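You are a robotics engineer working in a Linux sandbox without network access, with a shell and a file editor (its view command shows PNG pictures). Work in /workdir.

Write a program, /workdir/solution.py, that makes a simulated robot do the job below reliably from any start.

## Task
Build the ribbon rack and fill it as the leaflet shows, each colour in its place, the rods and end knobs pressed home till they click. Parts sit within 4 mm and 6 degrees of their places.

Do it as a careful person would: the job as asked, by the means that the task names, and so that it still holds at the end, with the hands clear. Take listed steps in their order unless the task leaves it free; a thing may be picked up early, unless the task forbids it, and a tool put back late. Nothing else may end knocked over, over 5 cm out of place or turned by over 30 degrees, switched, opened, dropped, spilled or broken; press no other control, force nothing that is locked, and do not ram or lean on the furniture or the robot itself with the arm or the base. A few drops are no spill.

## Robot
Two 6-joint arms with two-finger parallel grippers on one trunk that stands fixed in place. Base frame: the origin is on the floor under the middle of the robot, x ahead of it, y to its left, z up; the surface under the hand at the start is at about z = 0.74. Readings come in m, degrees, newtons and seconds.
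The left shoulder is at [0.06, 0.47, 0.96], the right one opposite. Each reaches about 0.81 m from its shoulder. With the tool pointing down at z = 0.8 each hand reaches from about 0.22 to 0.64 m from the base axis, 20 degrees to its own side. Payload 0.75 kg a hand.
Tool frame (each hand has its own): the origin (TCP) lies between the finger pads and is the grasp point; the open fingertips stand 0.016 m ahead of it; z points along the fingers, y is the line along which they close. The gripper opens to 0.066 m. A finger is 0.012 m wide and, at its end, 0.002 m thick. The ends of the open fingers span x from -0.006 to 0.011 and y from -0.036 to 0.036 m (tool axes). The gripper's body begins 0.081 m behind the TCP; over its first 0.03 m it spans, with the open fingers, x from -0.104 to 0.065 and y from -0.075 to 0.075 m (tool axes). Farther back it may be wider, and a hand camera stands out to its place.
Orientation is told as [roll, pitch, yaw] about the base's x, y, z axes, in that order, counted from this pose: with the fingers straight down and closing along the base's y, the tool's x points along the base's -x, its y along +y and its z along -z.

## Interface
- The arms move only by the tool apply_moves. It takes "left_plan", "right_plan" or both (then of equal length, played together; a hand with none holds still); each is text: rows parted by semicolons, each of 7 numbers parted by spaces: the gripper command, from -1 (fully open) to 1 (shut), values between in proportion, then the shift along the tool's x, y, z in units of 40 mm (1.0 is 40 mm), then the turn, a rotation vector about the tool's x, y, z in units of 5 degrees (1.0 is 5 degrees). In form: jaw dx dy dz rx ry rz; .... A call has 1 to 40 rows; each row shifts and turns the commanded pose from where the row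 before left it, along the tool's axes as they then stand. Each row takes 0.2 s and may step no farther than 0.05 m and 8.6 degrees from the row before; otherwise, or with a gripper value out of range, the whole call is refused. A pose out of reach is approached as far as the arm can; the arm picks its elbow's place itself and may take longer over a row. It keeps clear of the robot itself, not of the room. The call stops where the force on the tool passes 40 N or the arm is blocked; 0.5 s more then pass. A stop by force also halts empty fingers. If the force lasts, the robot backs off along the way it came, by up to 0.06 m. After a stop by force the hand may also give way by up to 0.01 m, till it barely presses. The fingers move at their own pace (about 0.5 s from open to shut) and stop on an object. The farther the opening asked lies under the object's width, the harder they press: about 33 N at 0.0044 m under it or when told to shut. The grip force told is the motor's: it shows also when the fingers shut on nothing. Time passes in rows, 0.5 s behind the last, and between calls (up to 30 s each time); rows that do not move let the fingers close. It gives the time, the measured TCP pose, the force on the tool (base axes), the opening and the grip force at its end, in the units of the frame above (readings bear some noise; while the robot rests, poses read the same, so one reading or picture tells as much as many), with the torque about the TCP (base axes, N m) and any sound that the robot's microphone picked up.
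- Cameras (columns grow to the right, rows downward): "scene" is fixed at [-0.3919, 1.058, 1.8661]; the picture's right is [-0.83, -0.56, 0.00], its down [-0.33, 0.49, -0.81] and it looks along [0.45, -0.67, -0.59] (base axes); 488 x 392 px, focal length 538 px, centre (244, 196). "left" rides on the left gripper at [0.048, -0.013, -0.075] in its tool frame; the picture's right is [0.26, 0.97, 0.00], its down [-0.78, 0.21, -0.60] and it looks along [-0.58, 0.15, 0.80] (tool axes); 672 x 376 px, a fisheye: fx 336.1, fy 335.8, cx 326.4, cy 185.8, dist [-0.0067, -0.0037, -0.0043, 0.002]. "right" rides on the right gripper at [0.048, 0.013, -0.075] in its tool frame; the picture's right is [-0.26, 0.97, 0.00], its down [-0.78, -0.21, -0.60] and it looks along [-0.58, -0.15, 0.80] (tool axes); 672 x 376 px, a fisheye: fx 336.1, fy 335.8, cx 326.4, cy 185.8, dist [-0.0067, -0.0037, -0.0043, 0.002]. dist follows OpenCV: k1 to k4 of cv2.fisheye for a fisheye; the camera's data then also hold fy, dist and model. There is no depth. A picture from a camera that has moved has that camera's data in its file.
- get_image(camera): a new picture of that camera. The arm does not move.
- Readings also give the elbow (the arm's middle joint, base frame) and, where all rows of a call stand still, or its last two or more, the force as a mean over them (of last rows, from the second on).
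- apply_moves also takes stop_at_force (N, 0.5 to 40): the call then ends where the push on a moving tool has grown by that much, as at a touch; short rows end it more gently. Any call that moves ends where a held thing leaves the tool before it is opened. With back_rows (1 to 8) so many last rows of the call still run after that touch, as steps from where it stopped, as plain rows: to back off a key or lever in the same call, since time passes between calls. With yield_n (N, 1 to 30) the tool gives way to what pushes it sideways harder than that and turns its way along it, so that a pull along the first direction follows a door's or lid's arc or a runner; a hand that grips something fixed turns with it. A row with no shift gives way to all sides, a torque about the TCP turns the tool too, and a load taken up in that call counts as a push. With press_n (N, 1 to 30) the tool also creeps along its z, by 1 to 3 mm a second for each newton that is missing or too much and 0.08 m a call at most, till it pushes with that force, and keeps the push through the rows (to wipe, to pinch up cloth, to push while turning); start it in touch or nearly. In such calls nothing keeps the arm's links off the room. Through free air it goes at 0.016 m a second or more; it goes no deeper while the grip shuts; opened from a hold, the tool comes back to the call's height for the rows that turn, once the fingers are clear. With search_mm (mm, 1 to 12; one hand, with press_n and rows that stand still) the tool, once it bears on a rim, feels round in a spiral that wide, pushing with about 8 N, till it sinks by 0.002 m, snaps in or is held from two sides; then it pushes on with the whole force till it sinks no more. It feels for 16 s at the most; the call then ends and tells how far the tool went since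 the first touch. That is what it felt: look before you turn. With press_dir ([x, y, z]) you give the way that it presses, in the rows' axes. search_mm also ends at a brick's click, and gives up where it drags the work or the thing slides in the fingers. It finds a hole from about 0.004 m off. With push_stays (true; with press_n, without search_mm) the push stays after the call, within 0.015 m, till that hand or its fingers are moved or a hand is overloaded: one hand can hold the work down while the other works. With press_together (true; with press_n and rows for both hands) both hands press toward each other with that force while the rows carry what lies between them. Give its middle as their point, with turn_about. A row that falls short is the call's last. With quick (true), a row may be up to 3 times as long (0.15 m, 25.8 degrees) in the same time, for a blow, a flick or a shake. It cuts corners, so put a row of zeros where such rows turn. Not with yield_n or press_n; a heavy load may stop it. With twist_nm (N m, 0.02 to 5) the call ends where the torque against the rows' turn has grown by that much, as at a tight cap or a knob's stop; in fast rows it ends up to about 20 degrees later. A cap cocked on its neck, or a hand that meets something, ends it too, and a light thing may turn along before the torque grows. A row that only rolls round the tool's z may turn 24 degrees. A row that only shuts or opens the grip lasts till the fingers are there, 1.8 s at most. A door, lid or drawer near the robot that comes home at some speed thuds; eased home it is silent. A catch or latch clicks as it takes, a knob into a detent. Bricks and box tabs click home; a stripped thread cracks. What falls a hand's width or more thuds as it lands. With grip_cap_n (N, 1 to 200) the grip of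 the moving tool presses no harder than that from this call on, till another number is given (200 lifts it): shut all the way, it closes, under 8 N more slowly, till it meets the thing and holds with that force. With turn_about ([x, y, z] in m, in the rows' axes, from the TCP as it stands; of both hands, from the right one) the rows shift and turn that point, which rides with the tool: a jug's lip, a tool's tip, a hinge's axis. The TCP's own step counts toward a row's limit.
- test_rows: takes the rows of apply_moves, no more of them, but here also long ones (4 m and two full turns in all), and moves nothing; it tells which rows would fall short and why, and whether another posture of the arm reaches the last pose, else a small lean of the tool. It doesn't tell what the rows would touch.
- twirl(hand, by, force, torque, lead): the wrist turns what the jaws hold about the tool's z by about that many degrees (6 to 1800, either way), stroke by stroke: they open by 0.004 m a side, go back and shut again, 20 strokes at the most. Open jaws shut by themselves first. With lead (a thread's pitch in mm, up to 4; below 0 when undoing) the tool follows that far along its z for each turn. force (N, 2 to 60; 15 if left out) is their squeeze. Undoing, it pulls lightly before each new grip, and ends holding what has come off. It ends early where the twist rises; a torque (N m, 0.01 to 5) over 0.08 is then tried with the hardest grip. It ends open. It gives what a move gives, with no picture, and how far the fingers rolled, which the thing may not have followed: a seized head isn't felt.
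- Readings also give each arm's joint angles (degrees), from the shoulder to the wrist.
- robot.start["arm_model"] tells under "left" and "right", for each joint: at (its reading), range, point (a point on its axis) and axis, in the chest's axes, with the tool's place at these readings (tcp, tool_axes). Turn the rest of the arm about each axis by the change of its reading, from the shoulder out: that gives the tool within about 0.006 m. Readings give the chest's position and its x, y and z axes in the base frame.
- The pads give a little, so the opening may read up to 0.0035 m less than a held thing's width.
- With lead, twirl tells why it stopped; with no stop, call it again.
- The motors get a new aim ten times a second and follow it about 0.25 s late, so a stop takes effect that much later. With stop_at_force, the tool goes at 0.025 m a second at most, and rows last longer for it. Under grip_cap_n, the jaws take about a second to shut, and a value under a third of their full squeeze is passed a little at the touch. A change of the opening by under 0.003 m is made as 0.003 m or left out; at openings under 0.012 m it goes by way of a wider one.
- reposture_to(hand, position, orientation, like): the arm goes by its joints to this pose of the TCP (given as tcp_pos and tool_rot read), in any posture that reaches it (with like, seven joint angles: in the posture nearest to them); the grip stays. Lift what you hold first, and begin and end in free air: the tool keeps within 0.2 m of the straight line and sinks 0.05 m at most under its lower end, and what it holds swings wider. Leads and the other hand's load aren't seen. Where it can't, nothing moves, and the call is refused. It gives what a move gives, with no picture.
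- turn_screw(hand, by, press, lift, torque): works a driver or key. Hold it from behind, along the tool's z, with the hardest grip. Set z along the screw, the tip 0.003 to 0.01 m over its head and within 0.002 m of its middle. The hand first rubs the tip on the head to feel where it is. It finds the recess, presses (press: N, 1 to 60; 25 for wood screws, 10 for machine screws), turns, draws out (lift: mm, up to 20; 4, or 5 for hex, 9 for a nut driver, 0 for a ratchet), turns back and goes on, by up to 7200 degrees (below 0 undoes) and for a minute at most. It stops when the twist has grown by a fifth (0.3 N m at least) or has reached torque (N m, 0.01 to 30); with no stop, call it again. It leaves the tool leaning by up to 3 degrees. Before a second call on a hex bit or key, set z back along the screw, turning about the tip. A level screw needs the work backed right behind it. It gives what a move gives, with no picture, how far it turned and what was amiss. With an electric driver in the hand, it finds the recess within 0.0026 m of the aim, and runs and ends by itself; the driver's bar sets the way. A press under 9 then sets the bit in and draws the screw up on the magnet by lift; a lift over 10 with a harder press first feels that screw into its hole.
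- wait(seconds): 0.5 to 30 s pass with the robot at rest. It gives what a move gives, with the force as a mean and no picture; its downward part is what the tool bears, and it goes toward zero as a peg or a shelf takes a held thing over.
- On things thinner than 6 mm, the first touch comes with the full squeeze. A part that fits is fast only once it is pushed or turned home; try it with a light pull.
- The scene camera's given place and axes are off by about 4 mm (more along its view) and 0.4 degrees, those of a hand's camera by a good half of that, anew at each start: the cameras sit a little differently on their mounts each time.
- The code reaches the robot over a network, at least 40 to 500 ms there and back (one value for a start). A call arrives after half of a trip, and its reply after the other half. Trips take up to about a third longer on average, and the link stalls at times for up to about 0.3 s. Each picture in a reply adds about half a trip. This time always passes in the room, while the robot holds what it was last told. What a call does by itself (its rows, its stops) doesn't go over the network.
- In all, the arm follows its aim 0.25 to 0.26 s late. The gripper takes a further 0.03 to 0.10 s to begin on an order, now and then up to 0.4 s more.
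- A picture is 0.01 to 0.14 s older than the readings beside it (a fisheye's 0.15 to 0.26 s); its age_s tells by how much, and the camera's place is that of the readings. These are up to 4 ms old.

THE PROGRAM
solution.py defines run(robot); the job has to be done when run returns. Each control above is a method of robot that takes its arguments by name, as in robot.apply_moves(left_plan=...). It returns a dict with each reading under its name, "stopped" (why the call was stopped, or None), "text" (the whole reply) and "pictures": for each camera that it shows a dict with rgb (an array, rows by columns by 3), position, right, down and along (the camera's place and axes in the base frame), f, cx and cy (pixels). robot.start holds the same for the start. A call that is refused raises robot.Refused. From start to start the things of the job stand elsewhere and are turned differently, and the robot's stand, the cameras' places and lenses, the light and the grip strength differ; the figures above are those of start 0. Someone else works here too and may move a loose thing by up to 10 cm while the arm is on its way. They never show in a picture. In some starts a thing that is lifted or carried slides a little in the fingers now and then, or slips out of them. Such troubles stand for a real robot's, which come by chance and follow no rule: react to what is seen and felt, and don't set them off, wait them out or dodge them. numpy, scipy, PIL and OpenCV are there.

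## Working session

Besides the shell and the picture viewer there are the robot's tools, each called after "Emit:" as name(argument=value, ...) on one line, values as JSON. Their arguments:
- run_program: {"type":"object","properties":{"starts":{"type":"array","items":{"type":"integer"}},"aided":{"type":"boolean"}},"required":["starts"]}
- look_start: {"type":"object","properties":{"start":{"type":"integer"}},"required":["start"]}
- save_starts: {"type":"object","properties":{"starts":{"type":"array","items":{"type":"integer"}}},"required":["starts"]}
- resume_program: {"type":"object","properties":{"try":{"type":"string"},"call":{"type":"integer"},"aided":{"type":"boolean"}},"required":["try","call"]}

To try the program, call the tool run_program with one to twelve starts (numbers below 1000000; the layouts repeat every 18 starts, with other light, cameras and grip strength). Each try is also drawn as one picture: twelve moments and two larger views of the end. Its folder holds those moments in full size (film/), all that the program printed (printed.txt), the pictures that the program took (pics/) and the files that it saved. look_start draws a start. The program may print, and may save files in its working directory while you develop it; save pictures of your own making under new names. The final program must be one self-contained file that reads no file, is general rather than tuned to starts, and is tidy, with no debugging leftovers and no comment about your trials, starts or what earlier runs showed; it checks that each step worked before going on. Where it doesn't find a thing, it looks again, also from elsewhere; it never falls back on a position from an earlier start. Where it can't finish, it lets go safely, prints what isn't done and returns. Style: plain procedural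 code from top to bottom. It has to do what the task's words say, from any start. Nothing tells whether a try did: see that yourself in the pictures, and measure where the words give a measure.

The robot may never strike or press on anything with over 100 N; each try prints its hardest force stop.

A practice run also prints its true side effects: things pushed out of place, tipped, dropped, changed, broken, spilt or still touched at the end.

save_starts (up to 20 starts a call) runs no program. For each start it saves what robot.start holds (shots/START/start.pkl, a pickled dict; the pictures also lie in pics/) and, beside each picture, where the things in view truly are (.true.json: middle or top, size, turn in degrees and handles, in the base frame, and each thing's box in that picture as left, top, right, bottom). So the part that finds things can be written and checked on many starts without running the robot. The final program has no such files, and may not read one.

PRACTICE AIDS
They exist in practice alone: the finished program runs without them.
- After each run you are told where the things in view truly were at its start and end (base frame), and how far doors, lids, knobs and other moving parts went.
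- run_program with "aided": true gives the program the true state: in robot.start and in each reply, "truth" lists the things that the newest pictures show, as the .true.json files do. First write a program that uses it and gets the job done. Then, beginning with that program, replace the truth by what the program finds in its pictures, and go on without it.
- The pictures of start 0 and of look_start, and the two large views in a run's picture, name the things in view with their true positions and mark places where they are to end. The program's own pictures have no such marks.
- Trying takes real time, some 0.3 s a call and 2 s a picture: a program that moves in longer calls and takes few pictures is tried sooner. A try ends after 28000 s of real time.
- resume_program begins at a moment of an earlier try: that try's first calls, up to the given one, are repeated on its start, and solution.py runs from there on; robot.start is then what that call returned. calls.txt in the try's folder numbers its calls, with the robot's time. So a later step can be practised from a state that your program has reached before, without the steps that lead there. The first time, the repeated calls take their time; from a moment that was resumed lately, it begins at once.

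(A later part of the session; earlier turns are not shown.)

```bash
cd /workdir/w; cat p3_filter.py
```

```text
# ---------------------------------------------------------------- the filter
# Each thing has a pose on its parent (None: the room) and six places in the covariance, for a small twist
# in its own frame. A hand's parent pose is what its readings and its arm's errors give.

ARM_SPREAD = np.r_[np.full(6, 2 * DEG), np.full(4, 0.7 * DEG), np.full(3, 10 * MM), np.full(3, 4 * MM),
                   np.full(3, 0.7 * DEG)]       # joint offsets, sag of four joints, arm's place, tool's place
WOBBLE = np.r_[np.full(3, 0.7 * MM), np.full(3, 0.2 * DEG)]     # what these errors leave unexplained
READ_MOUNT = {"left": from_twist(np.array([0.0477, -0.0126, -0.0738, -0.5434, -0.419, 1.2644])),
              "right": from_twist(np.array([0.0477, 0.0128, -0.0753, -0.448, -0.583, 1.7593]))}
MOUNT = {hand: pose(READ_MOUNT[hand][:3, :3], [0.048, 0.013 * SIDE[hand], -0.0757]) for hand in HANDS}

things = {}
arms = {}
world = {}


def spread(mm, degrees, axes=None):
    """A covariance from spreads along and about some axes."""
    A = adjoint(pose(axes))
    return A @ np.diag(np.r_[np.ones(3) * mm * MM, np.ones(3) * degrees * DEG] ** 2) @ A.T


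def reserve(count):
    size = len(world["cov"])
    world["cov"] = np.pad(world["cov"], (0, count))
    return slice(size, size + count)


def put(name, parent, T, cov, form=None):
    """Sets a thing's pose anew, forgetting what was known of it."""
    if name not in things:
        things[name] = {"at": reserve(6), "shape": form}
    thing = things[name]
    thing.update(parent=parent, pose=T, lost=False)
    world["cov"][thing["at"], :] = world["cov"][:, thing["at"]] = 0
    world["cov"][thing["at"], thing["at"]] = cov


def loosen(name, cov):
    world["cov"][things[name]["at"], things[name]["at"]] += cov


def relax(name, home, keep, cov):
    """Lets a thing's pose fall back toward a home, about which it varies by cov; keep is the share that stays."""
    thing = things[name]
    thing["pose"] = home @ from_twist(to_twist(inverse(home) @ thing["pose"]) * keep)
    world["cov"][thing["at"], :] *= keep
    world["cov"][:, thing["at"]] *= keep
    loosen(name, cov * (1 - keep ** 2))


def true_tool(hand, read):
    """Where the tool is at a reading, and how that depends on the arm's errors (a twist in the room)."""
    errors = arms[hand]["errors"]
    q = joints_for(hand, read)
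    ideal, points, axes = links(hand, q)
    weight = np.einsum("ij,ij->i", np.cross(ideal[:3, 3] - ideal[:3, 2] * 0.1 - points, Z), axes)
    sag = np.zeros((6, 4))
    sag[1:5] = np.diag(weight[1:5] / [0.5, 0.3, 0.1, 0.1])
    bent, points, axes = links(hand, q + (errors[:6] + sag @ errors[6:10]) / DEG)
    T = moved(bent @ inverse(ideal) @ read, errors[10:13]) @ from_twist(errors[13:])
    joints = np.column_stack([np.cross(points + errors[10:13], axes), axes]).T
    return T, np.hstack([joints, joints @ sag, np.eye(6, 3), adjoint(T)])


def where(name):
    if name is None:
        return np.eye(4)
    return (arms[name]["tool"] if name in HANDS else where(things[name]["parent"])) @ things[name]["pose"]


def on(parent, name):
    """A thing's pose in another thing's frame."""
    return inverse(where(parent)) @ where(name)


def riding(name, carrier):
    return name is not None and (name == carrier or riding(things[name]["parent"], carrier))


def root(name):
    """The thing, on the table or in a hand, on which a thing rides."""
    parent = things[name]["parent"]
    return name if parent is None or parent in HANDS else root(parent)


def lost(name):
    return things[root(name)]["lost"]


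def family(carrier):
    """A thing and all that rides on it."""
    return [name for name in things if riding(name, carrier)]


def dependence(name):
    """How a thing's pose, as a twist in the room, depends on the filter's state."""
    A = np.zeros((6, len(world["cov"])))
    while name is not None:
        A[:, things[name]["at"]] = adjoint(where(name))
        if name in HANDS:
            A[:, arms[name]["at"]] = arms[name]["slopes"]
        name = things[name]["parent"]
    return A


def relation(name, against):
    """How a thing's pose relative to another thing, as a twist in its own frame, depends on the state."""
    return adjoint(inverse(where(name))) @ (dependence(name) - dependence(against))


def doubt(name, against):
    A = relation(name, against)
    return A @ world["cov"] @ A.T


def hand_over(name, parent):
    """Lets a thing ride on another parent from now on."""
    thing, A, cov = things[name], relation(name, parent), world["cov"]
    rows = A @ cov
    rows[:, thing["at"]] = rows @ A.T
    cov[thing["at"], :], cov[:, thing["at"]] = rows, rows.T
    thing.update(pose=on(parent, name), parent=parent)


def measure(name, against, T, cov):
    """Corrects the filter by a thing's pose on another thing, known to within cov."""
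    A = relation(name, against)
    gain = world["cov"] @ A.T @ np.linalg.inv(A @ world["cov"] @ A.T + cov)
    correct(snapshot(), gain @ to_twist(inverse(on(against, name)) @ T))
    world["cov"] = world["cov"] - gain @ (A @ world["cov"])


def snapshot():
    return {n: t["pose"] for n, t in things.items()}, {h: a["errors"] for h, a in arms.items()}


def correct(start, change):
    """Sets the state to a snapshot plus a change."""
    for name, T in start[0].items():
        step = change[things[name]["at"]]
        things[name]["pose"] = T @ from_twist(step) if step.any() else T
    for hand, arm in arms.items():
        arm["errors"] = start[1][hand] + change[arm["at"]]
        arm["tool"], arm["slopes"] = true_tool(hand, arm["read"])


def note_pose(hand, read):
    """Takes a new reading of a tool's pose; the unexplained error is renewed as the arm moves."""
    arm = arms[hand]
    distance, angle = apart(arm["read"], read)
    relax(hand, np.eye(4), np.exp(-(distance + angle * 0.003) / 0.06 - 0.01), np.diag(WOBBLE ** 2))
    arm["read"] = read
    arm["tool"], arm["slopes"] = true_tool(hand, read)


def read_pose(reply, hand):
    roll, pitch, yaw = reply[hand + "_tool_rot"]
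    return pose(turn(Z, yaw) @ turn(Y, pitch) @ turn(X, roll) @ DOWN, reply[hand + "_tcp_pos"])


def note_gap(hand, gap):
    arms[hand]["gap"] = gap
    for side in (-1, 1):
        things[f"{hand} finger {side}"]["pose"] = pose(None, Y * side * gap / 2)


def start_filter(reply):
    for table in (things, arms, world):
        table.clear()
    world.update(cov=np.zeros((0, 0)), white={})
    for hand in HANDS:
        read = read_pose(reply, hand)
        arm = arms[hand] = {"at": reserve(len(ARM_SPREAD)), "errors": np.zeros(len(ARM_SPREAD)), "read": read}
        arm["tool"], arm["slopes"] = true_tool(hand, read)
        cov = np.diag(ARM_SPREAD ** 2)
        tip = np.hstack([np.eye(3), -skew(read[:3, 3])]) @ arm["slopes"]      # the tool's place is off by a few mm only
        gain = cov @ tip.T @ np.linalg.inv(tip @ cov @ tip.T + np.eye(3) * (6 * MM) ** 2)
        world["cov"][arm["at"], arm["at"]] = cov - gain @ tip @ cov
        put(hand, None, np.eye(4), np.diag(WOBBLE ** 2), hand_shape())
        put(hand + " eye", hand, MOUNT[hand], spread(2.2, 0.25))
        for side in (-1, 1):
            put(f"{hand} finger {side}", hand, np.eye(4), spread(0, 0), finger_shape(side, True))
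        note_gap(hand, reply[hand + "_finger_gap"])


# ---------------------------------------------------------------- pictures

# log(red / green), log(blue / green) against the table's grey: mean, spread along and across the way from
# grey to that mean; then the least and the most brightness against the table's.
COLOURS = {
    "beech": (0.26, -0.44, 0.11, 0.05, 0.3, 3.0), "walnut": (0.36, -0.32, 0.12, 0.055, 0.08, 1.1),
    "felt": (-0.42, -0.28, 0.14, 0.07, 0.15, 1.5), "plywood": (0.27, -0.33, 0.1, 0.05, 0.2, 1.1),
    "finger": (0.03, -0.06, 0.08, 0.08, 0.0, 0.75), "black": (0.02, -0.04, 0.07, 0.07, 0.0, 0.75),
    "red": (1.0, -0.02, 0.3, 0.12, 0.1, 2.0), "orange": (0.55, -0.85, 0.25, 0.12, 0.2, 2.5),
    "yellow": (0.16, -1.1, 0.35, 0.1, 0.2, 2.5), "green": (-0.65, -0.62, 0.25, 0.12, 0.1, 2.0),
    "blue": (-0.5, 0.5, 0.22, 0.12, 0.1, 2.0), "purple": (0.42, 0.72, 0.25, 0.12, 0.1, 2.0),
    "pink": (0.58, 0.24, 0.2, 0.1, 0.25, 2.5), "teal": (-0.85, -0.06, 0.3, 0.09, 0.1, 2.0)}
NO_MARKS = np.zeros((0, 4))


def project(lens, points):
    """Pixels of points in the camera's frame."""
    radius = np.hypot(points[..., 0], points[..., 1]) + 1e-12
    angle = np.arctan2(radius, points[..., 2])
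    scale = angle * np.polyval(np.r_[lens["dist"][::-1], 1], np.minimum(angle, 1.4) ** 2) / radius
    return points[..., :2] * scale[..., None] * [lens["f"], lens["fy"]] + [lens["cx"], lens["cy"]]


def pixel_step(lens, points, directions):
    """Pixels that points move for each metre along directions."""
    return (project(lens, points + directions * 1e-5) - project(lens, points)) / 1e-5


def in_frame(view, pixels, border=3):
    size = np.array(view["image"].shape[1::-1])
    inside = ((pixels > border) & (pixels < size - 1 - border)).all(-1)
    return inside & (np.linalg.norm(pixels - [view["lens"]["cx"], view["lens"]["cy"]], axis=-1) < 345)


def sample(image, pixels):
    flat = pixels.reshape(-1, 2).astype(np.float32)
    rows = np.pad(flat, ((0, -len(flat) % 256 + 256), (0, 0))).reshape(-1, 256, 2)
    values = cv2.remap(image, rows, None, cv2.INTER_LINEAR, borderMode=cv2.BORDER_REPLICATE)
    return values.reshape(-1, *image.shape[2:])[:len(flat)].reshape(pixels.shape[:-1] + image.shape[2:])


def tint(rgb):
    """Two logarithmic colour ratios and the logarithm of the brightness."""
    logs = np.log(rgb + 8.0)
    return np.stack([logs[..., 0] - logs[..., 1], logs[..., 2] - logs[..., 1], np.log(rgb.mean(-1) + 2.0)], -1)


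def likeness(tints, colour):
    """From 0 to 1: how well tints (against the table's) go with a colour."""
    if colour == "ribbon":
        return np.max([likeness(tints, one) for one in set(SPOOL_COLOURS) - {"black"}], axis=0)
    red, blue, along, across, dark, bright = COLOURS[colour]
    way = unit([red, blue])
    a, b = tints[..., 0] - red, tints[..., 1] - blue
    off = ((a * way[0] + b * way[1]) / along) ** 2 + ((b * way[0] - a * way[1]) / across) ** 2
    light = np.maximum(0, np.maximum(np.log(dark + 1e-3) - tints[..., 2], tints[..., 2] - np.log(bright)))
    return 1 / (1 + ((off + (light / 0.1) ** 2) / 6) ** 2)


def crosses(solid, eye, rays, lengths):
    """Which rays from the eye pass through a solid before they end."""
    skin = 0.3 * MM
    if "planes" in solid:
        planes, offsets, near, far = solid["planes"], solid["offsets"] - skin, 0, lengths
    else:
        axis, start = solid["axis"], eye - solid["start"]
        planes = np.array([-axis, axis])
        offsets = planes @ solid["start"] + [-skin, solid["length"] - skin]
        flat, start = rays - np.outer(rays @ axis, axis), start - axis * (start @ axis)
        a, b = (flat ** 2).sum(1) + 1e-12, flat @ start
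        root = np.sqrt(np.maximum(b * b - a * (start @ start - (solid["radius"] - skin) ** 2), 0))
        near, far = np.maximum((-b - root) / a, 0), np.minimum((-b + root) / a, lengths)
    slopes = rays @ planes.T + 1e-12
    meets = (offsets - planes @ eye) / slopes
    return np.maximum(near, np.where(slopes < 0, meets, -9).max(1)) < np.minimum(far, np.where(slopes > 0, meets, 9).min(1))


def hidden(hand, points, names):
    """Which points, in the frame of a hand's camera, lie behind one of these things."""
    lengths = np.linalg.norm(points, axis=1)
    rays = points / lengths[:, None]
    covered = np.zeros(len(points), bool)
    camera = inverse(where(hand + " eye"))
    for name in names if len(points) else ():
        T = camera @ where(name)
        eye = inverse(T)[:3, 3]
        for solid in things[name]["shape"]["solids"]:
            centre = apply(T, solid["centre"])
            ahead = rays @ centre
            near = np.flatnonzero((centre @ centre - np.maximum(ahead, 0) ** 2 < solid["reach"] ** 2)
                                  & (lengths > ahead - solid["reach"]) & ~covered)
            if len(near):
                covered[near] = crosses(solid, eye, rays[near] @ T[:3, :3], lengths[near])
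    return covered


def facing_edges(form, eye):
    """The edge points of a shape that face an eye: place, direction, way out, kind (OUTLINE if against the
    background), the spacing that they stand for and the edge's rounding."""
    rows = [form["edges"]]
    for solid in form["solids"]:
        if solid.get("sides"):
            axis, to_eye = solid["axis"], eye - solid["start"]
            to_eye = to_eye - axis * (to_eye @ axis)
            cosine = min(solid["radius"] / np.linalg.norm(to_eye), 1)
            for side in (-1, 1):
                out = unit(to_eye) * cosine + side * np.cross(axis, unit(to_eye)) * np.sqrt(1 - cosine ** 2)
                a = (solid["start"] + out * solid["radius"]) / MM
                rows.append(straight_edge(a, a + axis * solid["length"] / MM, out + 0.3 * unit(to_eye),
                                          out - 0.3 * unit(to_eye), OUTLINE))
    rows = np.vstack(rows)
    sight = eye - rows[:, :3]
    sight /= np.linalg.norm(sight, axis=1)[:, None]
    a, b, kind = (sight * rows[:, 6:9]).sum(1), (sight * rows[:, 9:12]).sum(1), rows[:, 12]
    if form["colour"] == "finger":
        return rows[:, :3], rows[:, 3:6], rows[:, 6:9], np.full(len(rows), OUTLINE), rows[:, 13], rows[:, 14]
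    outline = (a * b < 0) & (kind != HOLLOW)
    keep = outline | ((kind == CREASE) & (np.minimum(a, b) > 0.12)) | ((kind == HOLLOW) & (a > 0.25))
    corner = (rows[:, 6:9] + rows[:, 9:12]) / (1 + (rows[:, 6:9] * rows[:, 9:12]).sum(1))[:, None]
    out = np.where(outline[:, None], rows[:, 6:9] * abs(b)[:, None] + rows[:, 9:12] * abs(a)[:, None], corner)
    out /= np.linalg.norm(out, axis=1)[:, None]
    points = rows[:, :3] + (out - corner) * rows[:, 14:]
    out = np.where((kind == HOLLOW)[:, None], rows[:, 9:12], out)
    return points[keep], rows[keep, 3:6], out[keep], np.where(outline, OUTLINE, kind)[keep], *rows[keep, 13:].T


def visible_edges(view, names):
    """The edge points of these things that the picture should show, some 4 pixels apart."""
    hand, lens = view["hand"], view["lens"]
    camera = inverse(where(hand + " eye"))
    found = []
    for number, name in enumerate(names):
        T = camera @ where(name)
        local, along, out, kind, spacing, rounding = facing_edges(things[name]["shape"], inverse(T)[:3, 3])
        points, out = apply(T, local), out @ T[:3, :3].T
        pixels, runs = project(lens, points), pixel_step(lens, points, along @ T[:3, :3].T)
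        speed = np.linalg.norm(runs, axis=1) + 1e-9
        normals = runs[:, ::-1] * [-1, 1] / speed[:, None]
        normals *= np.sign((pixel_step(lens, points, out) * normals).sum(1))[:, None]
        keep = in_frame(view, pixels) & (points[:, 2] > 0) & (spacing * speed > 3)
        keep &= name.startswith(hand) | (sample(view["fingers"], pixels) < 0.5)
        distances = np.linalg.norm(points, axis=1)
        corners = points * (1 - 4 * MM * (kind == HOLLOW) / distances)[:, None] + out * 0.42 * rounding[:, None]
        beyond = (corners + out * 0.008 * distances[:, None]) * 3
        found.append(np.column_stack([local, corners, beyond, pixels, normals, kind, np.full(len(kind), number)])[keep])
    found = np.vstack(found)
    solid = [name for name, thing in things.items() if thing["shape"] and not lost(name) and name != hand]
    fingers = [name for name in solid if name.startswith(hand)]
    colours = np.array([things[name]["shape"]["colour"] for name in names])[found[:, 14].astype(int)]
    for colour in ("walnut", "beech"):
        rows = np.flatnonzero((colours == colour) & (found[:, 13] == OUTLINE))
        alike = [name for name in solid if things[name]["shape"]["colour"] == colour]
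        found[rows[hidden(hand, found[rows, 6:9], alike)], 13] = FAINT
    covered = hidden(hand, found[:, 3:6], set(solid) - set(fingers))
    found = found[~covered & ~(hidden(hand, found[:, 3:6], fingers) & (colours != "finger"))]
    return {"local": found[:, :3], "pixels": found[:, 9:11], "normals": found[:, 11:13], "kind": found[:, 13],
            "thing": found[:, 14].astype(int)}


def paint(view, names, grow):
    """A mask of where these things lie in the picture, grown by some pixels."""
    mask = np.zeros(view["image"].shape[:2], np.uint8)
    camera = inverse(where(view["hand"] + " eye"))
    for name in names:
        for solid in things[name]["shape"]["solids"]:
            corners = apply(camera @ where(name), solid["corners"])
            corners = corners[corners[:, 2] > 0.002]
            if len(corners) > 2:
                rim = corners[cv2.convexHull((corners[:, :2] / corners[:, 2:]).astype(np.float32), returnPoints=False)[:, 0]]
                steps = np.linspace(0, 1, 6, endpoint=False)[:, None]
                rim = (rim[:, None] * (1 - steps) + np.roll(rim, -1, 0)[:, None] * steps).reshape(-1, 3)
                cv2.fillPoly(mask, [project(view["lens"], rim).round().astype(np.int32)], 1)
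    return cv2.dilate(mask, cv2.getStructuringElement(cv2.MORPH_ELLIPSE, (2 * grow + 1,) * 2)).astype(np.float32)


def edge_candidates(view, edges, names, widths):
    """Across each edge point, the three likeliest edges of the picture: offsets and scores."""
    reach = np.ceil(widths.max()) + 3
    steps = np.arange(-reach, reach + 0.1, 0.5)
    normals = edges["normals"][:, None]
    line = edges["pixels"][:, None] + steps[:, None] * normals
    rgb = sum(sample(view["image"], line + side * normals[..., ::-1] * [-1, 1]) for side in (-1, 0, 1)) / 3
    slope = np.linalg.norm(rgb[:, 2:] - rgb[:, :-2], axis=2)[:, 2:-2]
    before, peak, after = slope[:, :-2], slope[:, 1:-1], slope[:, 2:]
    inner, outer = rgb[:, :-8], rgb[:, 8:]
    offsets = steps[4:-4] + np.clip(0.25 * (before - after) / np.minimum(before - 2 * peak + after, -1e-6), -0.25, 0.25)
    contrast = np.linalg.norm(inner - outer, axis=2) / (inner.mean(2) + outer.mean(2) + 50)
    score = np.clip(contrast / 0.12, 0, 1) * np.clip(peak / 5, 0, 1) * (0.8 + 0.2 * peak / (peak.max(1, keepdims=True) + 1e-6))
    tints = [tint(side) - view["white"] for side in (inner, outer)]
    for number, name in enumerate(names):
        rows = edges["thing"] == number
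        inside, outside = (likeness(t[rows], things[name]["shape"]["colour"]) for t in tints)
        kind, darker = edges["kind"][rows, None], (tints[1] - tints[0])[rows, :, 2] < -0.03
        score[rows] *= np.select([(kind == OUTLINE) | (kind == FAINT), kind == CREASE],
                                 [(0.1 + 0.9 * inside) * (1 - 0.4 * outside), 0.7 * np.minimum(inside, outside)],
                                 (0.2 + 0.8 * inside) * darker)
    score *= (peak > before) & (peak >= after) & (abs(offsets) < widths[:, None])
    best = np.argsort(-score, axis=1)[:, :3]
    return np.take_along_axis(offsets, best, 1), np.take_along_axis(score, best, 1)


def edge_slopes(view, edges, relative):
    """How far the edge points have moved across their edges, and how that depends on their things' twists."""
    T = np.array(relative)[edges["thing"]]
    points = np.einsum("nij,nj->ni", T[:, :3, :3], edges["local"]) + T[:, :3, 3]
    pixels = project(view["lens"], points)
    pull = np.column_stack([((project(view["lens"], points + T[:, :3, k] * 1e-5) - pixels) * edges["normals"]).sum(1)
                            for k in range(3)]) / 1e-5
    return ((pixels - edges["pixels"]) * edges["normals"]).sum(1), np.hstack([pull, np.cross(edges["local"], pull)])


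def settle(view, names):
    """Fits these things' edges to the picture and corrects the filter's poses. Gives the covariance that
    follows and each thing's marks: for each edge point its pixel, its kind and whether it was found."""
    eye, count = view["hand"] + " eye", len(names)
    start, cov = snapshot(), world["cov"]
    model_error = block_diag(*[spread(0.08, 0.1) if "finger" in name else spread(0.15, 0.1) for name in names])
    extra, change, after = np.zeros(6 * count), np.zeros(len(cov)), None
    for stage in range(4):
        A = np.vstack([relation(name, eye) for name in names])
        before = A @ cov @ A.T + model_error
        edges = visible_edges(view, names)
        thing = edges["thing"]
        if len(thing) == 0:
            return cov, {name: NO_MARKS for name in names}
        slopes = edge_slopes(view, edges, [on(eye, name) for name in names])[1]
        own = before.reshape(count, 6, count, 6)[np.arange(count), :, np.arange(count)]
        doubts = np.sqrt(np.einsum("ni,nij,nj->n", slopes, own[thing], slopes))
        widths = np.clip((3 * doubts + 2).clip(0, 18) / 2 ** stage, 3, None)
        offsets, scores = edge_candidates(view, edges, names, widths)
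        for sharpen in (0.6, 0.4, 0.28):
            relative = [on(eye, name) @ from_twist(extra[6 * k:6 * k + 6]) for k, name in enumerate(names)]
            gone, slopes = edge_slopes(view, edges, relative)
            misses = offsets - gone[:, None]
            weights = scores / (1 + (misses / (widths * sharpen)[:, None]) ** 2) ** 2
            best = weights.argmax(1)[:, None]
            miss, weight, score = (np.take_along_axis(v, best, 1)[:, 0] for v in (misses, weights, scores))
            weighted = slopes * (weight / (widths * 0.3) ** 2)[:, None]
            H = block_diag(*[weighted[thing == k].T @ slopes[thing == k] for k in range(count)])
            pull = np.concatenate([weighted[thing == k].T @ miss[thing == k] for k in range(count)])
            mixing = np.linalg.inv(np.eye(6 * count) + H @ before)
            force = mixing @ (pull + H @ (A @ change + extra))
            change, extra = cov @ (A.T @ force), model_error @ force
            correct(start, change)
        if widths.max() <= 3:
            break
    after = cov - cov @ A.T @ (mixing @ H) @ A @ cov
    good = (abs(miss) < 1.2) & (score > 0.15)
    return (after + after.T) / 2, {name: np.column_stack([edges["pixels"], edges["kind"], good])[thing == k]
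                                   for k, name in enumerate(names)}


def support(marks, kinds=(OUTLINE, HOLLOW, FAINT)):
    """How many edge points of these kinds should show, and which share of them was found."""
    marks = marks[np.isin(marks[:, 2], kinds)]
    count = np.where((marks[:, 2] == FAINT) & (marks[:, 3] == 0), 0.35, 1).sum()
    return count, marks[:, 3].sum() / max(1, count)


def agreement(marks, name):
    """For a thing and all that rides on it: edge points found less those missed, and the share found."""
    points, share = support(np.vstack([NO_MARKS] + [rows for other, rows in marks.items() if riding(other, name)]))
    return points * (2 * share - 1), share if points >= 12 else 1


def pixel_doubts(view, names):
    """For each thing of which the picture should show enough: by how many pixels its edges may be off."""
    eye, edges = view["hand"] + " eye", visible_edges(view, names)
    slopes = edge_slopes(view, edges, [on(eye, name) for name in names])[1]
    own = [slopes[edges["thing"] == k] for k in range(len(names))]
    return {name: np.sqrt(((rows @ doubt(name, eye)) * rows).sum(1).mean())
            for name, rows in zip(names, own) if len(rows) >= 6}


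def fit(view, sought=()):
    """Corrects the filter by a picture, beginning with the sought things and those whose places in it are best
    known. Things whose edges aren't where they should be are left out."""
    hand, view["marks"] = view["hand"], {}
    unseen = (OTHER[hand], hand) if arms[hand]["gap"] < 8 * MM else OTHER[hand]
    left = [name for name, thing in things.items() if thing["shape"] and len(thing["shape"]["edges"])
            and not lost(name) and not name.startswith(unseen)]
    for first in (True, False):
        doubts = pixel_doubts(view, left) if left else {}
        least = min([value for name, value in doubts.items() if things[name]["parent"] != hand], default=0)
        limit = np.clip(1.25 * least, 5, 12) if first and not sought else 5
        names = [name for name, value in doubts.items() if value < limit or any(riding(name, one) for one in sought)]
        left = [name for name in doubts if name not in names]
        start = snapshot()
        while names:
            cov, marks = settle(view, names)
            view["marks"].update(marks)
            poor = [name for name in names if support(marks[name])[1] < (0.5 if doubts[name] < 3 else 0.65)
                    or root(name) not in sought and agreement(marks, root(name))[1] < 0.6]
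            if not poor:
                world["cov"] = cov
                break
            correct(start, np.zeros(len(cov)))
            names = [name for name in names if name not in poor]


def plane_pixels(view, points):
    """Pixels of points of the room, and whether the picture shows them past the fingers."""
    local = apply(inverse(where(view["hand"] + " eye")), points)
    pixels = project(view["lens"], local)
    return pixels, in_frame(view, pixels) & (local[..., 2] > 0) & (sample(view["fingers"], pixels) < 0.5)


def make_view(hand, picture):
    """Takes in a hand's picture with the reading that comes with it."""
    axes = np.column_stack([picture["right"], picture["down"], picture["along"]])
    u, _, v = np.linalg.svd(axes)
    note_pose(hand, pose(u @ v, picture["position"]) @ inverse(READ_MOUNT[hand]))
    view = {"hand": hand, "marks": {}, "lens": {key: picture[key] for key in ("f", "fy", "cx", "cy", "dist")},
            "image": cv2.GaussianBlur(picture["rgb"].astype(np.float32), (0, 0), 0.6)}
    fingers = [f"{hand} finger {side}" for side in (-1, 1)]
    view["fingers"] = paint(view, fingers, 5 if hand in world["white"] else 16)
    xs, ys = np.meshgrid(np.arange(0.3, 0.66, 0.008), np.arange(-0.6, 0.55, 0.008))
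    pixels, shown = plane_pixels(view, np.column_stack([xs.ravel(), ys.ravel(), np.full(xs.size, TABLE)]))
    tints = tint(sample(view["image"], pixels[shown]))
    tints = tints[(tints[:, 2] > np.log(55)) & (tints[:, 2] < np.log(215))]
    white = world["white"].get(hand, np.array([0, 0.03, np.log(130)]))
    for window in (0.06, 0.04) if hand in world["white"] else (0.22, 0.12, 0.06):
        grey = tints[np.linalg.norm(tints[:, :2] - white[:2], axis=1) < window]
        if len(grey) > 150:
            white = np.median(grey, axis=0)
    world["white"].setdefault(hand, white)
    view["white"] = white.astype(np.float32)
    return view
```

```bash
cd /workdir/w; cat p4_find.py p5_move.py
```

```text
# ---------------------------------------------------------------- finding things

def footprints(group, T, eye, height, size, cell):
    """For each colour of some shapes that lie at T: where the eye sees it, cast on a level plane."""
    labels = np.zeros((size, size), np.uint8)
    colours = sorted({form["colour"] for form, _ in group})
    for form, place in group:
        for solid in form["solids"]:
            rays = apply(T @ place, solid["corners"]) - eye
            cast = eye[:2] + rays[:, :2] * (height - eye[2]) / np.minimum(rays[:, 2:], -0.02)
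            corners = cv2.convexHull(((cast - T[:2, 3]) / cell + size // 2).astype(np.float32))
            cv2.fillConvexPoly(labels, (corners * 16).astype(np.int32), colours.index(form["colour"]) + 1, shift=4)
    return {colour: (labels == k + 1).astype(np.float32) for k, colour in enumerate(colours)}


def scan(view, group, rest, centre, reach, yaws, cell, known=()):
    """Slides and turns a group of shapes over the picture, as it lies level in a resting pose. Gives the
    best pose for each turn with its score (1 at the most), the best first. known: things that cover their places."""
    eye = where(view["hand"] + " eye")[:3, 3]
    radius = max(np.linalg.norm(apply(place, solid["corners"]), axis=1).max()
                 for form, place in group for solid in form["solids"])
    half = int((radius * 1.3 + 0.012) / cell)
    steps = np.arange(-int(reach / cell) - half, int(reach / cell) + half + 1) * cell
    grid = np.stack(np.broadcast_arrays(centre[0] + steps, centre[1] + steps[:, None], rest[2, 3]), -1)
    pixels, shown = plane_pixels(view, grid)
    shown &= sample(paint(view, known, 2), pixels) < 0.5
    tints = tint(sample(view["image"], pixels)) - view["white"]
    evidence = {colour: ((2 * likeness(tints, colour) - 1) * shown).astype(np.float32)
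                for colour in {form["colour"] for form, _ in group}}
    band = np.ones((2 * int(np.clip(radius / 12 / cell, 2, 3)) + 1,) * 2)
    results = []
    for yaw in yaws:
        T = pose(turn(Z, yaw), [centre[0], centre[1], 0]) @ rest
        scores = 0
        for colour, inside in footprints(group, T, eye, rest[2, 3], 2 * half + 1, cell).items():
            rim, around = inside - cv2.erode(inside, band), cv2.dilate(inside, band) - inside
            template = sum(share * mask / (mask.sum() + 1) for share, mask in ((0.3, inside), (0.3, rim), (-0.4, around)))
            scores = scores + cv2.matchTemplate(evidence[colour], template, cv2.TM_CCORR) / len(evidence)
        _, score, _, (column, row) = cv2.minMaxLoc(scores)
        results.append((score, moved(T, [steps[column + half], steps[row + half], 0])))
    return sorted(results, key=lambda result: -result[0])


def seen(view, name, share=0.6, count=12, kinds=(OUTLINE, HOLLOW, FAINT)):
    points, found = support(view["marks"].get(name, NO_MARKS), kinds)
    return points >= count and found >= share


def save_filter():
    return snapshot(), world["cov"].copy(), {n: (t["parent"], t["lost"]) for n, t in things.items()}


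def restore_filter(saved):
    world["cov"] = saved[1].copy()
    for name, (parent, lost) in saved[2].items():
        things[name].update(parent=parent, lost=lost)
    correct(saved[0], np.zeros(len(saved[1])))


def find_eye(view):
    """Finds how a camera sits on its hand by the fingers' outlines. Gives the share of them that was found."""
    hand, fits = view["hand"], []
    eye, fingers = hand + " eye", [f"{hand} finger {side}" for side in (-1, 1)]
    for step in np.ndindex(3, 3, 3):
        put(eye, hand, moved(MOUNT[hand], (np.array(step) - 1) * 3 * MM), spread(1.5, 0.2))
        share = support(np.vstack(list(settle(view, fingers)[1].values())))[1]
        fits.append((share - apart(MOUNT[hand], things[eye]["pose"])[0] * 4, things[eye]["pose"]))
    share, T = max(fits, key=lambda option: option[0])
    put(eye, hand, pose(MOUNT[hand][:3, :3], T[:3, 3]), spread(0.8, 0.25))
    fit(view, fingers)
    view["fingers"] = paint(view, fingers, 5)
    return share


def freedom(name):
    """The frame, given in a thing's own, in whose xy plane it may slide: that of the pads, or the level."""
    if things[name]["parent"] in HANDS:
        return inverse(things[name]["pose"]) @ pose(turn(X, 90), [0.0025, 0, 0.008])
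    return pose(where(name)[:3, :3].T)


def unsettle(name, mm, degrees):
    """Allows for a thing having slid."""
    A, tilt = adjoint(freedom(name)), degrees / 4 * (things[name]["parent"] in HANDS)
    loosen(name, A @ spread([mm, mm, 0], [tilt, tilt, degrees]) @ A.T)


def second_guess(view, name, before, sought, steps):
    """Tries whether a thing fits the picture better some steps off (along, across and round), starting from
    the filter as it was before the picture. Gives the filter from which the better fit starts."""
    first, first_marks = save_filter(), view["marks"]
    shown = [other for other in first_marks if riding(other, name)]
    mm, degrees = (6, 12) if things[name]["parent"] in HANDS else (12, 4 if name in HOLDERS else 12)
    best = -np.inf, None
    for x, y, z in steps:
        restore_filter(before)
        F = freedom(name)
        things[name]["pose"] = things[name]["pose"] @ F @ shift(x * mm, y * mm, 0) @ pose(turn(Z, z * degrees)) @ inverse(F)
        unsettle(name, mm * 0.6, degrees * 0.6)
        score, share = agreement(settle(view, shown)[1], name)
        if score > best[0]:
            best = score, things[name]["pose"]
        if share > 0.87 and score > 30:
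            break
    restore_filter(before)
    things[name]["pose"] = best[1]
    unsettle(name, mm * 0.6, degrees * 0.6)
    guess = save_filter()
    fit(view, sought)
    if agreement(view["marks"], name)[0] > max(0, agreement(first_marks, name)[0]) * 1.1 + 8:
        return guess
    restore_filter(first)
    view["marks"] = first_marks
    return before


def follow(view, names):
    """Corrects the filter by a picture, minding that these things may have slid."""
    sought = list(dict.fromkeys(root(name) for name in names if not lost(name)))
    before = save_filter()
    fit(view, sought)
    for name in sought:
        if agreement(view["marks"], name)[1] < 0.8:
            steps = [(x, y, 0) for x in (0, -1, 1) for y in (0, -1, 1)] + [(0, 0, -1), (0, 0, 1)]
            before = second_guess(view, name, before, sought, steps)
        if agreement(view["marks"], name)[1] < 0.65 and things[name]["parent"] in HANDS:
            steps = [(x, y, z) for z in sorted(range(-8, 9), key=abs) for x, y in ((0, 0), (2, 0), (-2, 0), (0, 2), (0, -2))]
            before = second_guess(view, name, before, sought, steps)


HOLDERS = ("mat", "tray", "base")
SPOOL_HOMES = [(x, y, 34) for x in (-98, 0, 98) for y in (84, 28, -28, -84)]
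RODS, KNOBS, SPOOLS = ([f"{kind} {k + 1}" for k in range(n)] for kind, n in (("rod", 3), ("knob", 3), ("spool", 12)))
LEAFLET = [("red", "orange", "yellow", "green", "blue"), ("purple", "pink", "purple", "pink"), ("teal", "black", "teal")]
SPOOL_COLOURS = [colour for row in LEAFLET for colour in row]


def add_parts():
    """Enters all things, as not yet found, with the parts in their holders."""
    for name, form in (("mat", mat_shape()), ("tray", tray_shape()), ("base", base_shape()), ("bar", bar_shape()),
                       ("stand", stand_shape())):
        put(name, None, np.eye(4), spread(0, 0), form)
        things[name]["lost"] = True
    put("slab", None, np.eye(4), spread(0, 0), slab_shape())
    put("upright", "mat", shift(-0.3, -0.6, 7 + TENON), spread([0.5, 0.3, 0.1], [0.3, 0.1, 0.2]), upright_shape())
    for name, home, end in zip(RODS, ROD_HOMES, ROD_ENDS):
        put(name, "mat", shift(*home), spread([0.3, 0.7, 0.2], [0.2, 0, 0.3]), rod_shape(end))
    for name, home in zip(KNOBS, KNOB_HOMES):
        put(name, "mat", shift(*home), spread([0.3, 0.7, 0.2], [0.3, 0, 0.5]), knob_shape())
    for name, home in zip(SPOOLS, SPOOL_HOMES):
        put(name, "tray", shift(*home), spread([0.3, 0.7, 0.2], [0.3, 0, 0.3]), spool_shape("ribbon"))


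def read_colours(view):
    """Adds what the picture shows of each spool's colour to its votes."""
    camera = where(view["hand"] + " eye")
    for name in SPOOLS:
        T = where(name)
        up = unit((inverse(T) @ camera)[:3, 3] * [1, 0, 1])
        rim = np.array([turn(Y, a) @ up * SPOOL_RADIUS * MM + Y * y * MM for a in range(-40, 41, 10) for y in (-3, 0, 3)])
        pixels, shown = plane_pixels(view, apply(T, rim))
        tints = tint(sample(view["image"], pixels[shown])) - view["white"]
        votes = np.array([likeness(tints, colour).sum() for colour in SPOOL_COLOURS])
        things[name]["votes"] = things[name].get("votes", 0) + votes
    rows, columns = linear_sum_assignment([-np.sqrt(things[name]["votes"]) for name in SPOOLS])
    for row, column in zip(rows, columns):
        things[SPOOLS[row]]["shape"]["colour"] = SPOOL_COLOURS[column]
        things[SPOOLS[row]]["sure"] = things[SPOOLS[row]]["votes"][column] > max(8, 0.8 * things[SPOOLS[row]]["votes"].max())


def try_poses(view, name, candidates, cov):
    """Fits a thing to the picture from each of some poses in the room, and keeps the fit with the most
    edge points found. A thing that is about where it was known to be corrects the arm's errors too."""
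    eye, saved, best = view["hand"] + " eye", save_filter(), None
    for T in candidates:
        off = to_twist(inverse(where(name)) @ T)
        if lost(name) or off @ np.linalg.solve(doubt(name, eye) + cov(T) + spread(3, 2), off) > 16:
            put(name, None, T, cov(T))
        else:
            measure(name, eye, inverse(where(eye)) @ T, cov(T) + spread(3, 2))
        fit(view, [name])
        score = agreement(view["marks"], name)[0]
        if best is None or score > best[0]:
            best = score, view["marks"], save_filter()
        restore_filter(saved)
    restore_filter(best[2])
    view["marks"] = best[1]
    return saved


def level(mm, degrees, up=0.1, tilt=0.05):
    """The covariance of a thing that lies on something level, as a function of its pose."""
    return lambda T: spread([mm, mm, up], [tilt, tilt, degrees], T[:3, :3].T)


def find_holder(view, name, centre, yaws):
    """Looks for the mat, the tray or the base, with the parts that are on it."""
    parts = sorted(family(name)[1:], key=lambda part: on(name, part)[2, 3])
    group = [(things[one]["shape"], on(name, one)) for one in [name] + parts]
    rest = pose(None, [0, 0, TABLE + BASE_SIZE[2] * MM * (name == "base")])
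    T = scan(view, group, rest, centre, 0.2, yaws, 5 * MM)[0][1]
    T = scan(view, group, rest, T[:2, 3], 0.05, heading(T) + np.arange(-6, 7, 2), 3 * MM)[0][1]
    bare = name == "base" and not parts
    saved = try_poses(view, name, [T @ pose(turn(Z, yaw)) for yaw in ((0, 90, 180, 270) if bare else (0,))], level(8, 3))
    shown = [part for part in parts if support(view["marks"].get(part, NO_MARKS))[0] >= 8]
    if (seen(view, name, 0.7, 50) and 2 * sum(seen(view, part, 0.6, 8) for part in shown) >= len(shown)
            and (not bare or seen(view, name, 0.6, 30, [HOLLOW]))):
        return True
    restore_filter(saved)
    return False


def rests(name):
    """The ways a part can lie on something level: its pose over that, and through how many degrees it may be turned."""
    if name == "bar":
        return [(shift(0, 0, BAR_FOOT), 180), (shift(0, 0, 7) @ pose(turn(Y, 90)), 360)]
    if name == "upright":
        return [(shift(0, 0, TENON), 360)] + [(shift(0, 0, UPRIGHT_HALF) @ pose(turn(X, a)), 360) for a in (90, -90)]
    if name in RODS:
        return [(shift(0, 0, 11.2) @ pose(turn(X, 3.5)), 360)]
    radius, half = (SPOOL_RADIUS, SPOOL_WIDTH / 2) if name in SPOOLS else (KNOB_RADIUS, KNOB_HALF)
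    flat = [(shift(0, 0, half) @ pose(turn(X, a)), 1) for a in ((90,) if name in SPOOLS else (90, -90))]
    return flat + [(shift(0, 0, radius), 180 if name in SPOOLS else 360)]


def ground(points):
    """The height of the table, or of the holder that lies on it, under the highest placed of some points."""
    height = TABLE
    for name in HOLDERS:
        plate = things[name]["shape"]["solids"][0]["corners"]
        local = apply(inverse(where(name)), points)
        if not lost(name) and ((local > plate.min(0)) & (local < plate.max(0)))[:, :2].all(1).any():
            height = max(height, apply(where(name), plate)[:, 2].max())
    return height


def find_loose(view, name, centre):
    """Looks for a part that lies about by itself."""
    things[name].update(parent=None, pose=where(name), lost=True)
    form, eye = things[name]["shape"], where(view["hand"] + " eye")[:3, 3]
    alike = [other for other, thing in things.items() if thing["shape"] and thing["shape"]["colour"] == form["colour"]
             and not lost(other) and other not in HOLDERS]
    candidates = []
    for rest, turns in rests(name):
        found = scan(view, [(form, np.eye(4))], moved(rest, Z * (TABLE + 4 * MM)), centre, 0.18, range(0, turns, 10),
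                     2 * MM, alike)
        kept = []
        for score, T in found:
            if len(kept) < 3 and score > 0.1 and all(apart(T, other)[0] > 0.012 or apart(T, other)[1] > 25 for other in kept):
                kept.append(T)
        for T in kept:
            rise = ground(T[None, :3, 3]) - TABLE - 4 * MM
            candidates.append(moved(T, (eye - T[:3, 3]) * rise / (eye[2] - T[2, 3])))
    if not candidates:
        return False
    saved = try_poses(view, name, candidates, level(4, 6, 3, 6))
    if seen(view, name, 0.7, 14):
        return True
    restore_filter(saved)
    return False


# ---------------------------------------------------------------- moving
# A joint rests short of its command: it sags under the arm's weight, and friction holds it within a band.
# A second filter follows the commanded pose, the sags and the bands, and the commands lead by that lag.

LAG = np.array([-2.6, -1.5, -1.0, -1.0, 0.15, 1.04, 0.43, 0.16, 0.21, 0.13])     # four sags a metre, six bands
LAG_SPREAD = np.array([0.35, 0.5, 2.0, 2.0, 0.03, 0.12, 0.07, 0.04, 0.04, 0.04])
AIM_NOISE = spread(0.55, 0.15)
STIFFNESS = np.array([2.8, 4.2, 4.0, 1.15, 2.7, 0.23])                           # N m a degree
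OPEN = 66 * MM


class Trouble(Exception):
    """A step has not worked."""


def start_arms(robot):
    start_filter(robot.start)
    world.update(robot=robot, reply=robot.start)
    for hand, arm in arms.items():
        arm.update(opening=OPEN, ways=np.zeros(6), lag=LAG, weight=0, push=np.zeros(6), sighted=False,
                   lag_cov=np.diag(np.r_[np.zeros(6), LAG_SPREAD] ** 2))
        q = joints_for(hand, arm["read"])
        reset_aim(hand, links(hand, q + lag(hand, q, np.zeros(6)))[0], 0.7)


def joint_twists(hand, q):
    """The tool's twist in the room for a degree of each joint."""
    _, points, axes = links(hand, q)
    return np.column_stack([np.cross(points, axes), axes]).T * DEG


def lag_slopes(hand, q, ways):
    T, points, axes = links(hand, q)
    lever = np.einsum("ij,ij->i", np.cross(Z, T[:3, 3] - T[:3, 2] * 0.1 - points), axes)
    return np.hstack([np.diag(lever)[:, 1:5], np.diag(ways * [1, 0.2 + 1.8 * lever[1], 1, 1, 1, 1])])


def lag(hand, q, ways):
    """By how many degrees the commands lie ahead of the joints."""
    arm = arms[hand]
    T = links(hand, q)[0]
    force = arm["push"][:3] + Z * arm["weight"]
    wrench = np.r_[force, np.cross(T[:3, 3], force) + arm["push"][3:]]
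    return lag_slopes(hand, q, ways) @ arm["lag"] + wrench @ joint_twists(hand, q) / DEG / STIFFNESS


def push_with(hand, force=(0, 0, 0), point=(0, 0, 0), torque=(0, 0, 0)):
    """From now on the commands lead by as much as a hand needs for a force at a point of the room and a torque."""
    arms[hand]["push"] = np.r_[force, np.cross(point - where(hand)[:3, 3], force) + torque]


def reset_aim(hand, T, share):
    """Takes T for the commanded pose, give or take a share of the bands and sags."""
    arm = arms[hand]
    q = joints_for(hand, T)
    A = joint_twists(hand, q) * share * (arm["lag"][4:] + 0.4)
    arm.update(aim=T, lag_cov=block_diag(A @ A.T, arm["lag_cov"][6:, 6:]))


def learn_lag(hand, before):
    """Corrects the lags by the joints that have clearly moved the way they were led."""
    arm = arms[hand]
    q = joints_for(hand, arm["read"])
    ahead = joints_for(hand, arm["aim"]) - q - lag(hand, q, np.zeros(6))
    beyond = abs(ahead) > lag(hand, q, np.ones(6)) - lag(hand, q, np.zeros(6)) + 0.2
    led = (arm["ways"] != 0) & ((abs(q - before) > 0.4) | arm["far"])
    arm["ways"], led = np.where(beyond & ~led, np.sign(ahead), arm["ways"]), led | beyond
    if not led.any():
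        return
    to_joints = np.linalg.inv(joint_twists(hand, q))
    A = np.hstack([-to_joints, lag_slopes(hand, q, arm["ways"])])[led]
    noise = to_joints @ adjoint(arm["read"])
    noise = (noise @ AIM_NOISE @ noise.T + np.eye(6) * 0.06 ** 2)[np.ix_(led, led)]
    cov = arm["lag_cov"] + np.diag(np.r_[np.zeros(6), LAG_SPREAD * 0.06] ** 2)
    A0 = adjoint(arm["read"])
    cov[:6, :6] += A0 @ spread(0.1, 0.02) @ A0.T
    miss = (joints_for(hand, arm["aim"]) - q - lag(hand, q, arm["ways"]))[led]
    if miss @ np.linalg.solve(A @ cov @ A.T + noise, miss) > 30:
        cov[:6, :6] += A0 @ spread(2, 0.4) @ A0.T
    gain = cov @ A.T @ np.linalg.inv(A @ cov @ A.T + noise)
    change = gain @ miss
    arm.update(aim=from_twist(change[:6]) @ arm["aim"], lag=arm["lag"] + change[6:], lag_cov=cov - gain @ A @ cov)


def reading_for(hand, T):
    """What the readings say when the tool is truly at T."""
    distance, angle = apart(where(hand), T)
    T = T @ from_twist(-to_twist(things[hand]["pose"]) * np.exp(-(distance + angle * 0.003) / 0.06))
    read = T
    for _ in range(3):
        read = read @ inverse(true_tool(hand, read)[0]) @ T
    return read


def line(A, B, step=30, twist=5):
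    """Poses on the straight way from A to B, one for each row; step in mm, twist in degrees."""
    distance, angle = apart(A, B)
    count = int(max(distance / (step * MM), angle / twist)) + 1
    return [blend(A, B, (k + 1) / count) for k in range(count)]


def sweep(hand, A, B):
    """Poses on the way from A to B by the joints."""
    a, b = joints_for(hand, A), joints_for(hand, B)
    poses = [links(hand, a + (b - a) * part)[0] for part in np.linspace(0, 1, 7)]
    distance, angle = np.sum([apart(P, Q) for P, Q in zip(poses, poses[1:])], axis=0)
    count = int(max(distance / 0.04, angle / 7.5)) + 1
    return [links(hand, a + (b - a) * (k + 1) / count)[0] for k in range(count - 1)] + [B]


def rows_for(hand, path, opening):
    """The rows that take the tool along a path of true poses."""
    arm, rows = arms[hand], []
    reached, ways, run = joints_for(hand, arm["read"]), np.zeros(6), np.zeros(6)
    for T in path:
        q = joints_for(hand, reading_for(hand, T))
        step = np.where(abs(q - reached) > 0.05, q - reached, 0)
        run = np.where(step * run < 0, step, run + step)
        ways, reached = np.sign(run), reached + step
        for aim in line(arm["aim"], links(hand, q + lag(hand, q, ways))[0], 49, 8.4):
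            rows.append(np.r_[1 - 2 * opening / OPEN, to_twist(inverse(arm["aim"]) @ aim) / np.repeat([0.04, 5 * DEG], 3)])
            arm["aim"] = aim
    arm.update(ways=np.where(abs(run) > 0.5, ways, 0), far=abs(run) > 2)
    return rows


def held_by(hand):
    return next((name for name, thing in things.items() if thing["parent"] == hand and not name.startswith(hand)), None)


def listen(reply):
    sounds = " ".join(line for line in reply["text"].split("\n") if line.startswith("heard"))
    world["clicked"] = world.get("clicked") or "snap" in sounds or "click" in sounds
    return reply


def take_reply(reply):
    world["reply"] = listen(reply)
    for hand in HANDS:
        note_pose(hand, read_pose(reply, hand))
        note_gap(hand, reply[hand + "_finger_gap"])


def drive(paths, openings=None, rest=2, free=True, **options):
    """Takes the hands along their paths of true poses. free: they are not meant to touch anything."""
    plans, before = {}, {hand: joints_for(hand, arms[hand]["read"]) for hand in paths}
    for hand, path in paths.items():
        arms[hand]["opening"] = (openings or {}).get(hand, arms[hand]["opening"])
        plans[hand] = rows_for(hand, path, arms[hand]["opening"])
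    count = max(len(rows) for rows in plans.values()) + rest
    for hand, rows in plans.items():
        rows += [np.r_[1 - 2 * arms[hand]["opening"] / OPEN, np.zeros(6)]] * (count - len(rows))
    for first in range(0, count, 40):
        texts = {hand + "_plan": "; ".join(" ".join(f"{value:.6f}" for value in row) for row in rows[first:first + 40])
                 for hand, rows in plans.items()}
        take_reply(world["robot"].apply_moves(**texts, **options))
        stopped = world["reply"]["stopped"]
        for hand in HANDS:
            if stopped:
                reset_aim(hand, arms[hand]["read"], 0.7)
            elif any(key.startswith(hand + " hand out of reach") for key in world["reply"]):
                reset_aim(hand, arms[hand]["aim"], 6)
            name = held_by(hand)
            if name and arms[hand]["gap"] < 5 * MM:
                things[name].update(parent=None, pose=where(name), lost=True)
                arms[hand]["weight"] = 0
                raise Trouble(f"the {name} has slipped from the fingers")
        if stopped:
            raise Trouble(f"a move was stopped: {stopped}")
    for hand in paths:
        if free:
            learn_lag(hand, before[hand])


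def move(hand, T, step=30, **options):
    drive({hand: line(where(hand), T, step, min(5, step / 2))}, **options)


def grip(hand, opening, rest=3):
    drive({hand: []}, {hand: opening}, rest)


def snap(hand):
    view = make_view(hand, listen(world["robot"].get_image(camera=hand))["pictures"][hand])
    if not arms[hand]["sighted"]:
        arms[hand]["sighted"] = find_eye(view) > 0.9
    return view


def look(hand, sought=()):
    view = snap(hand)
    follow(view, sought)
    return view


def tool_pose(p, yaw=0, pitch=0):
    """A pose with the fingers down, then swung forward by pitch and turned by yaw."""
    return pose(turn(Z, yaw) @ turn(Y, -pitch) @ DOWN, p)
```

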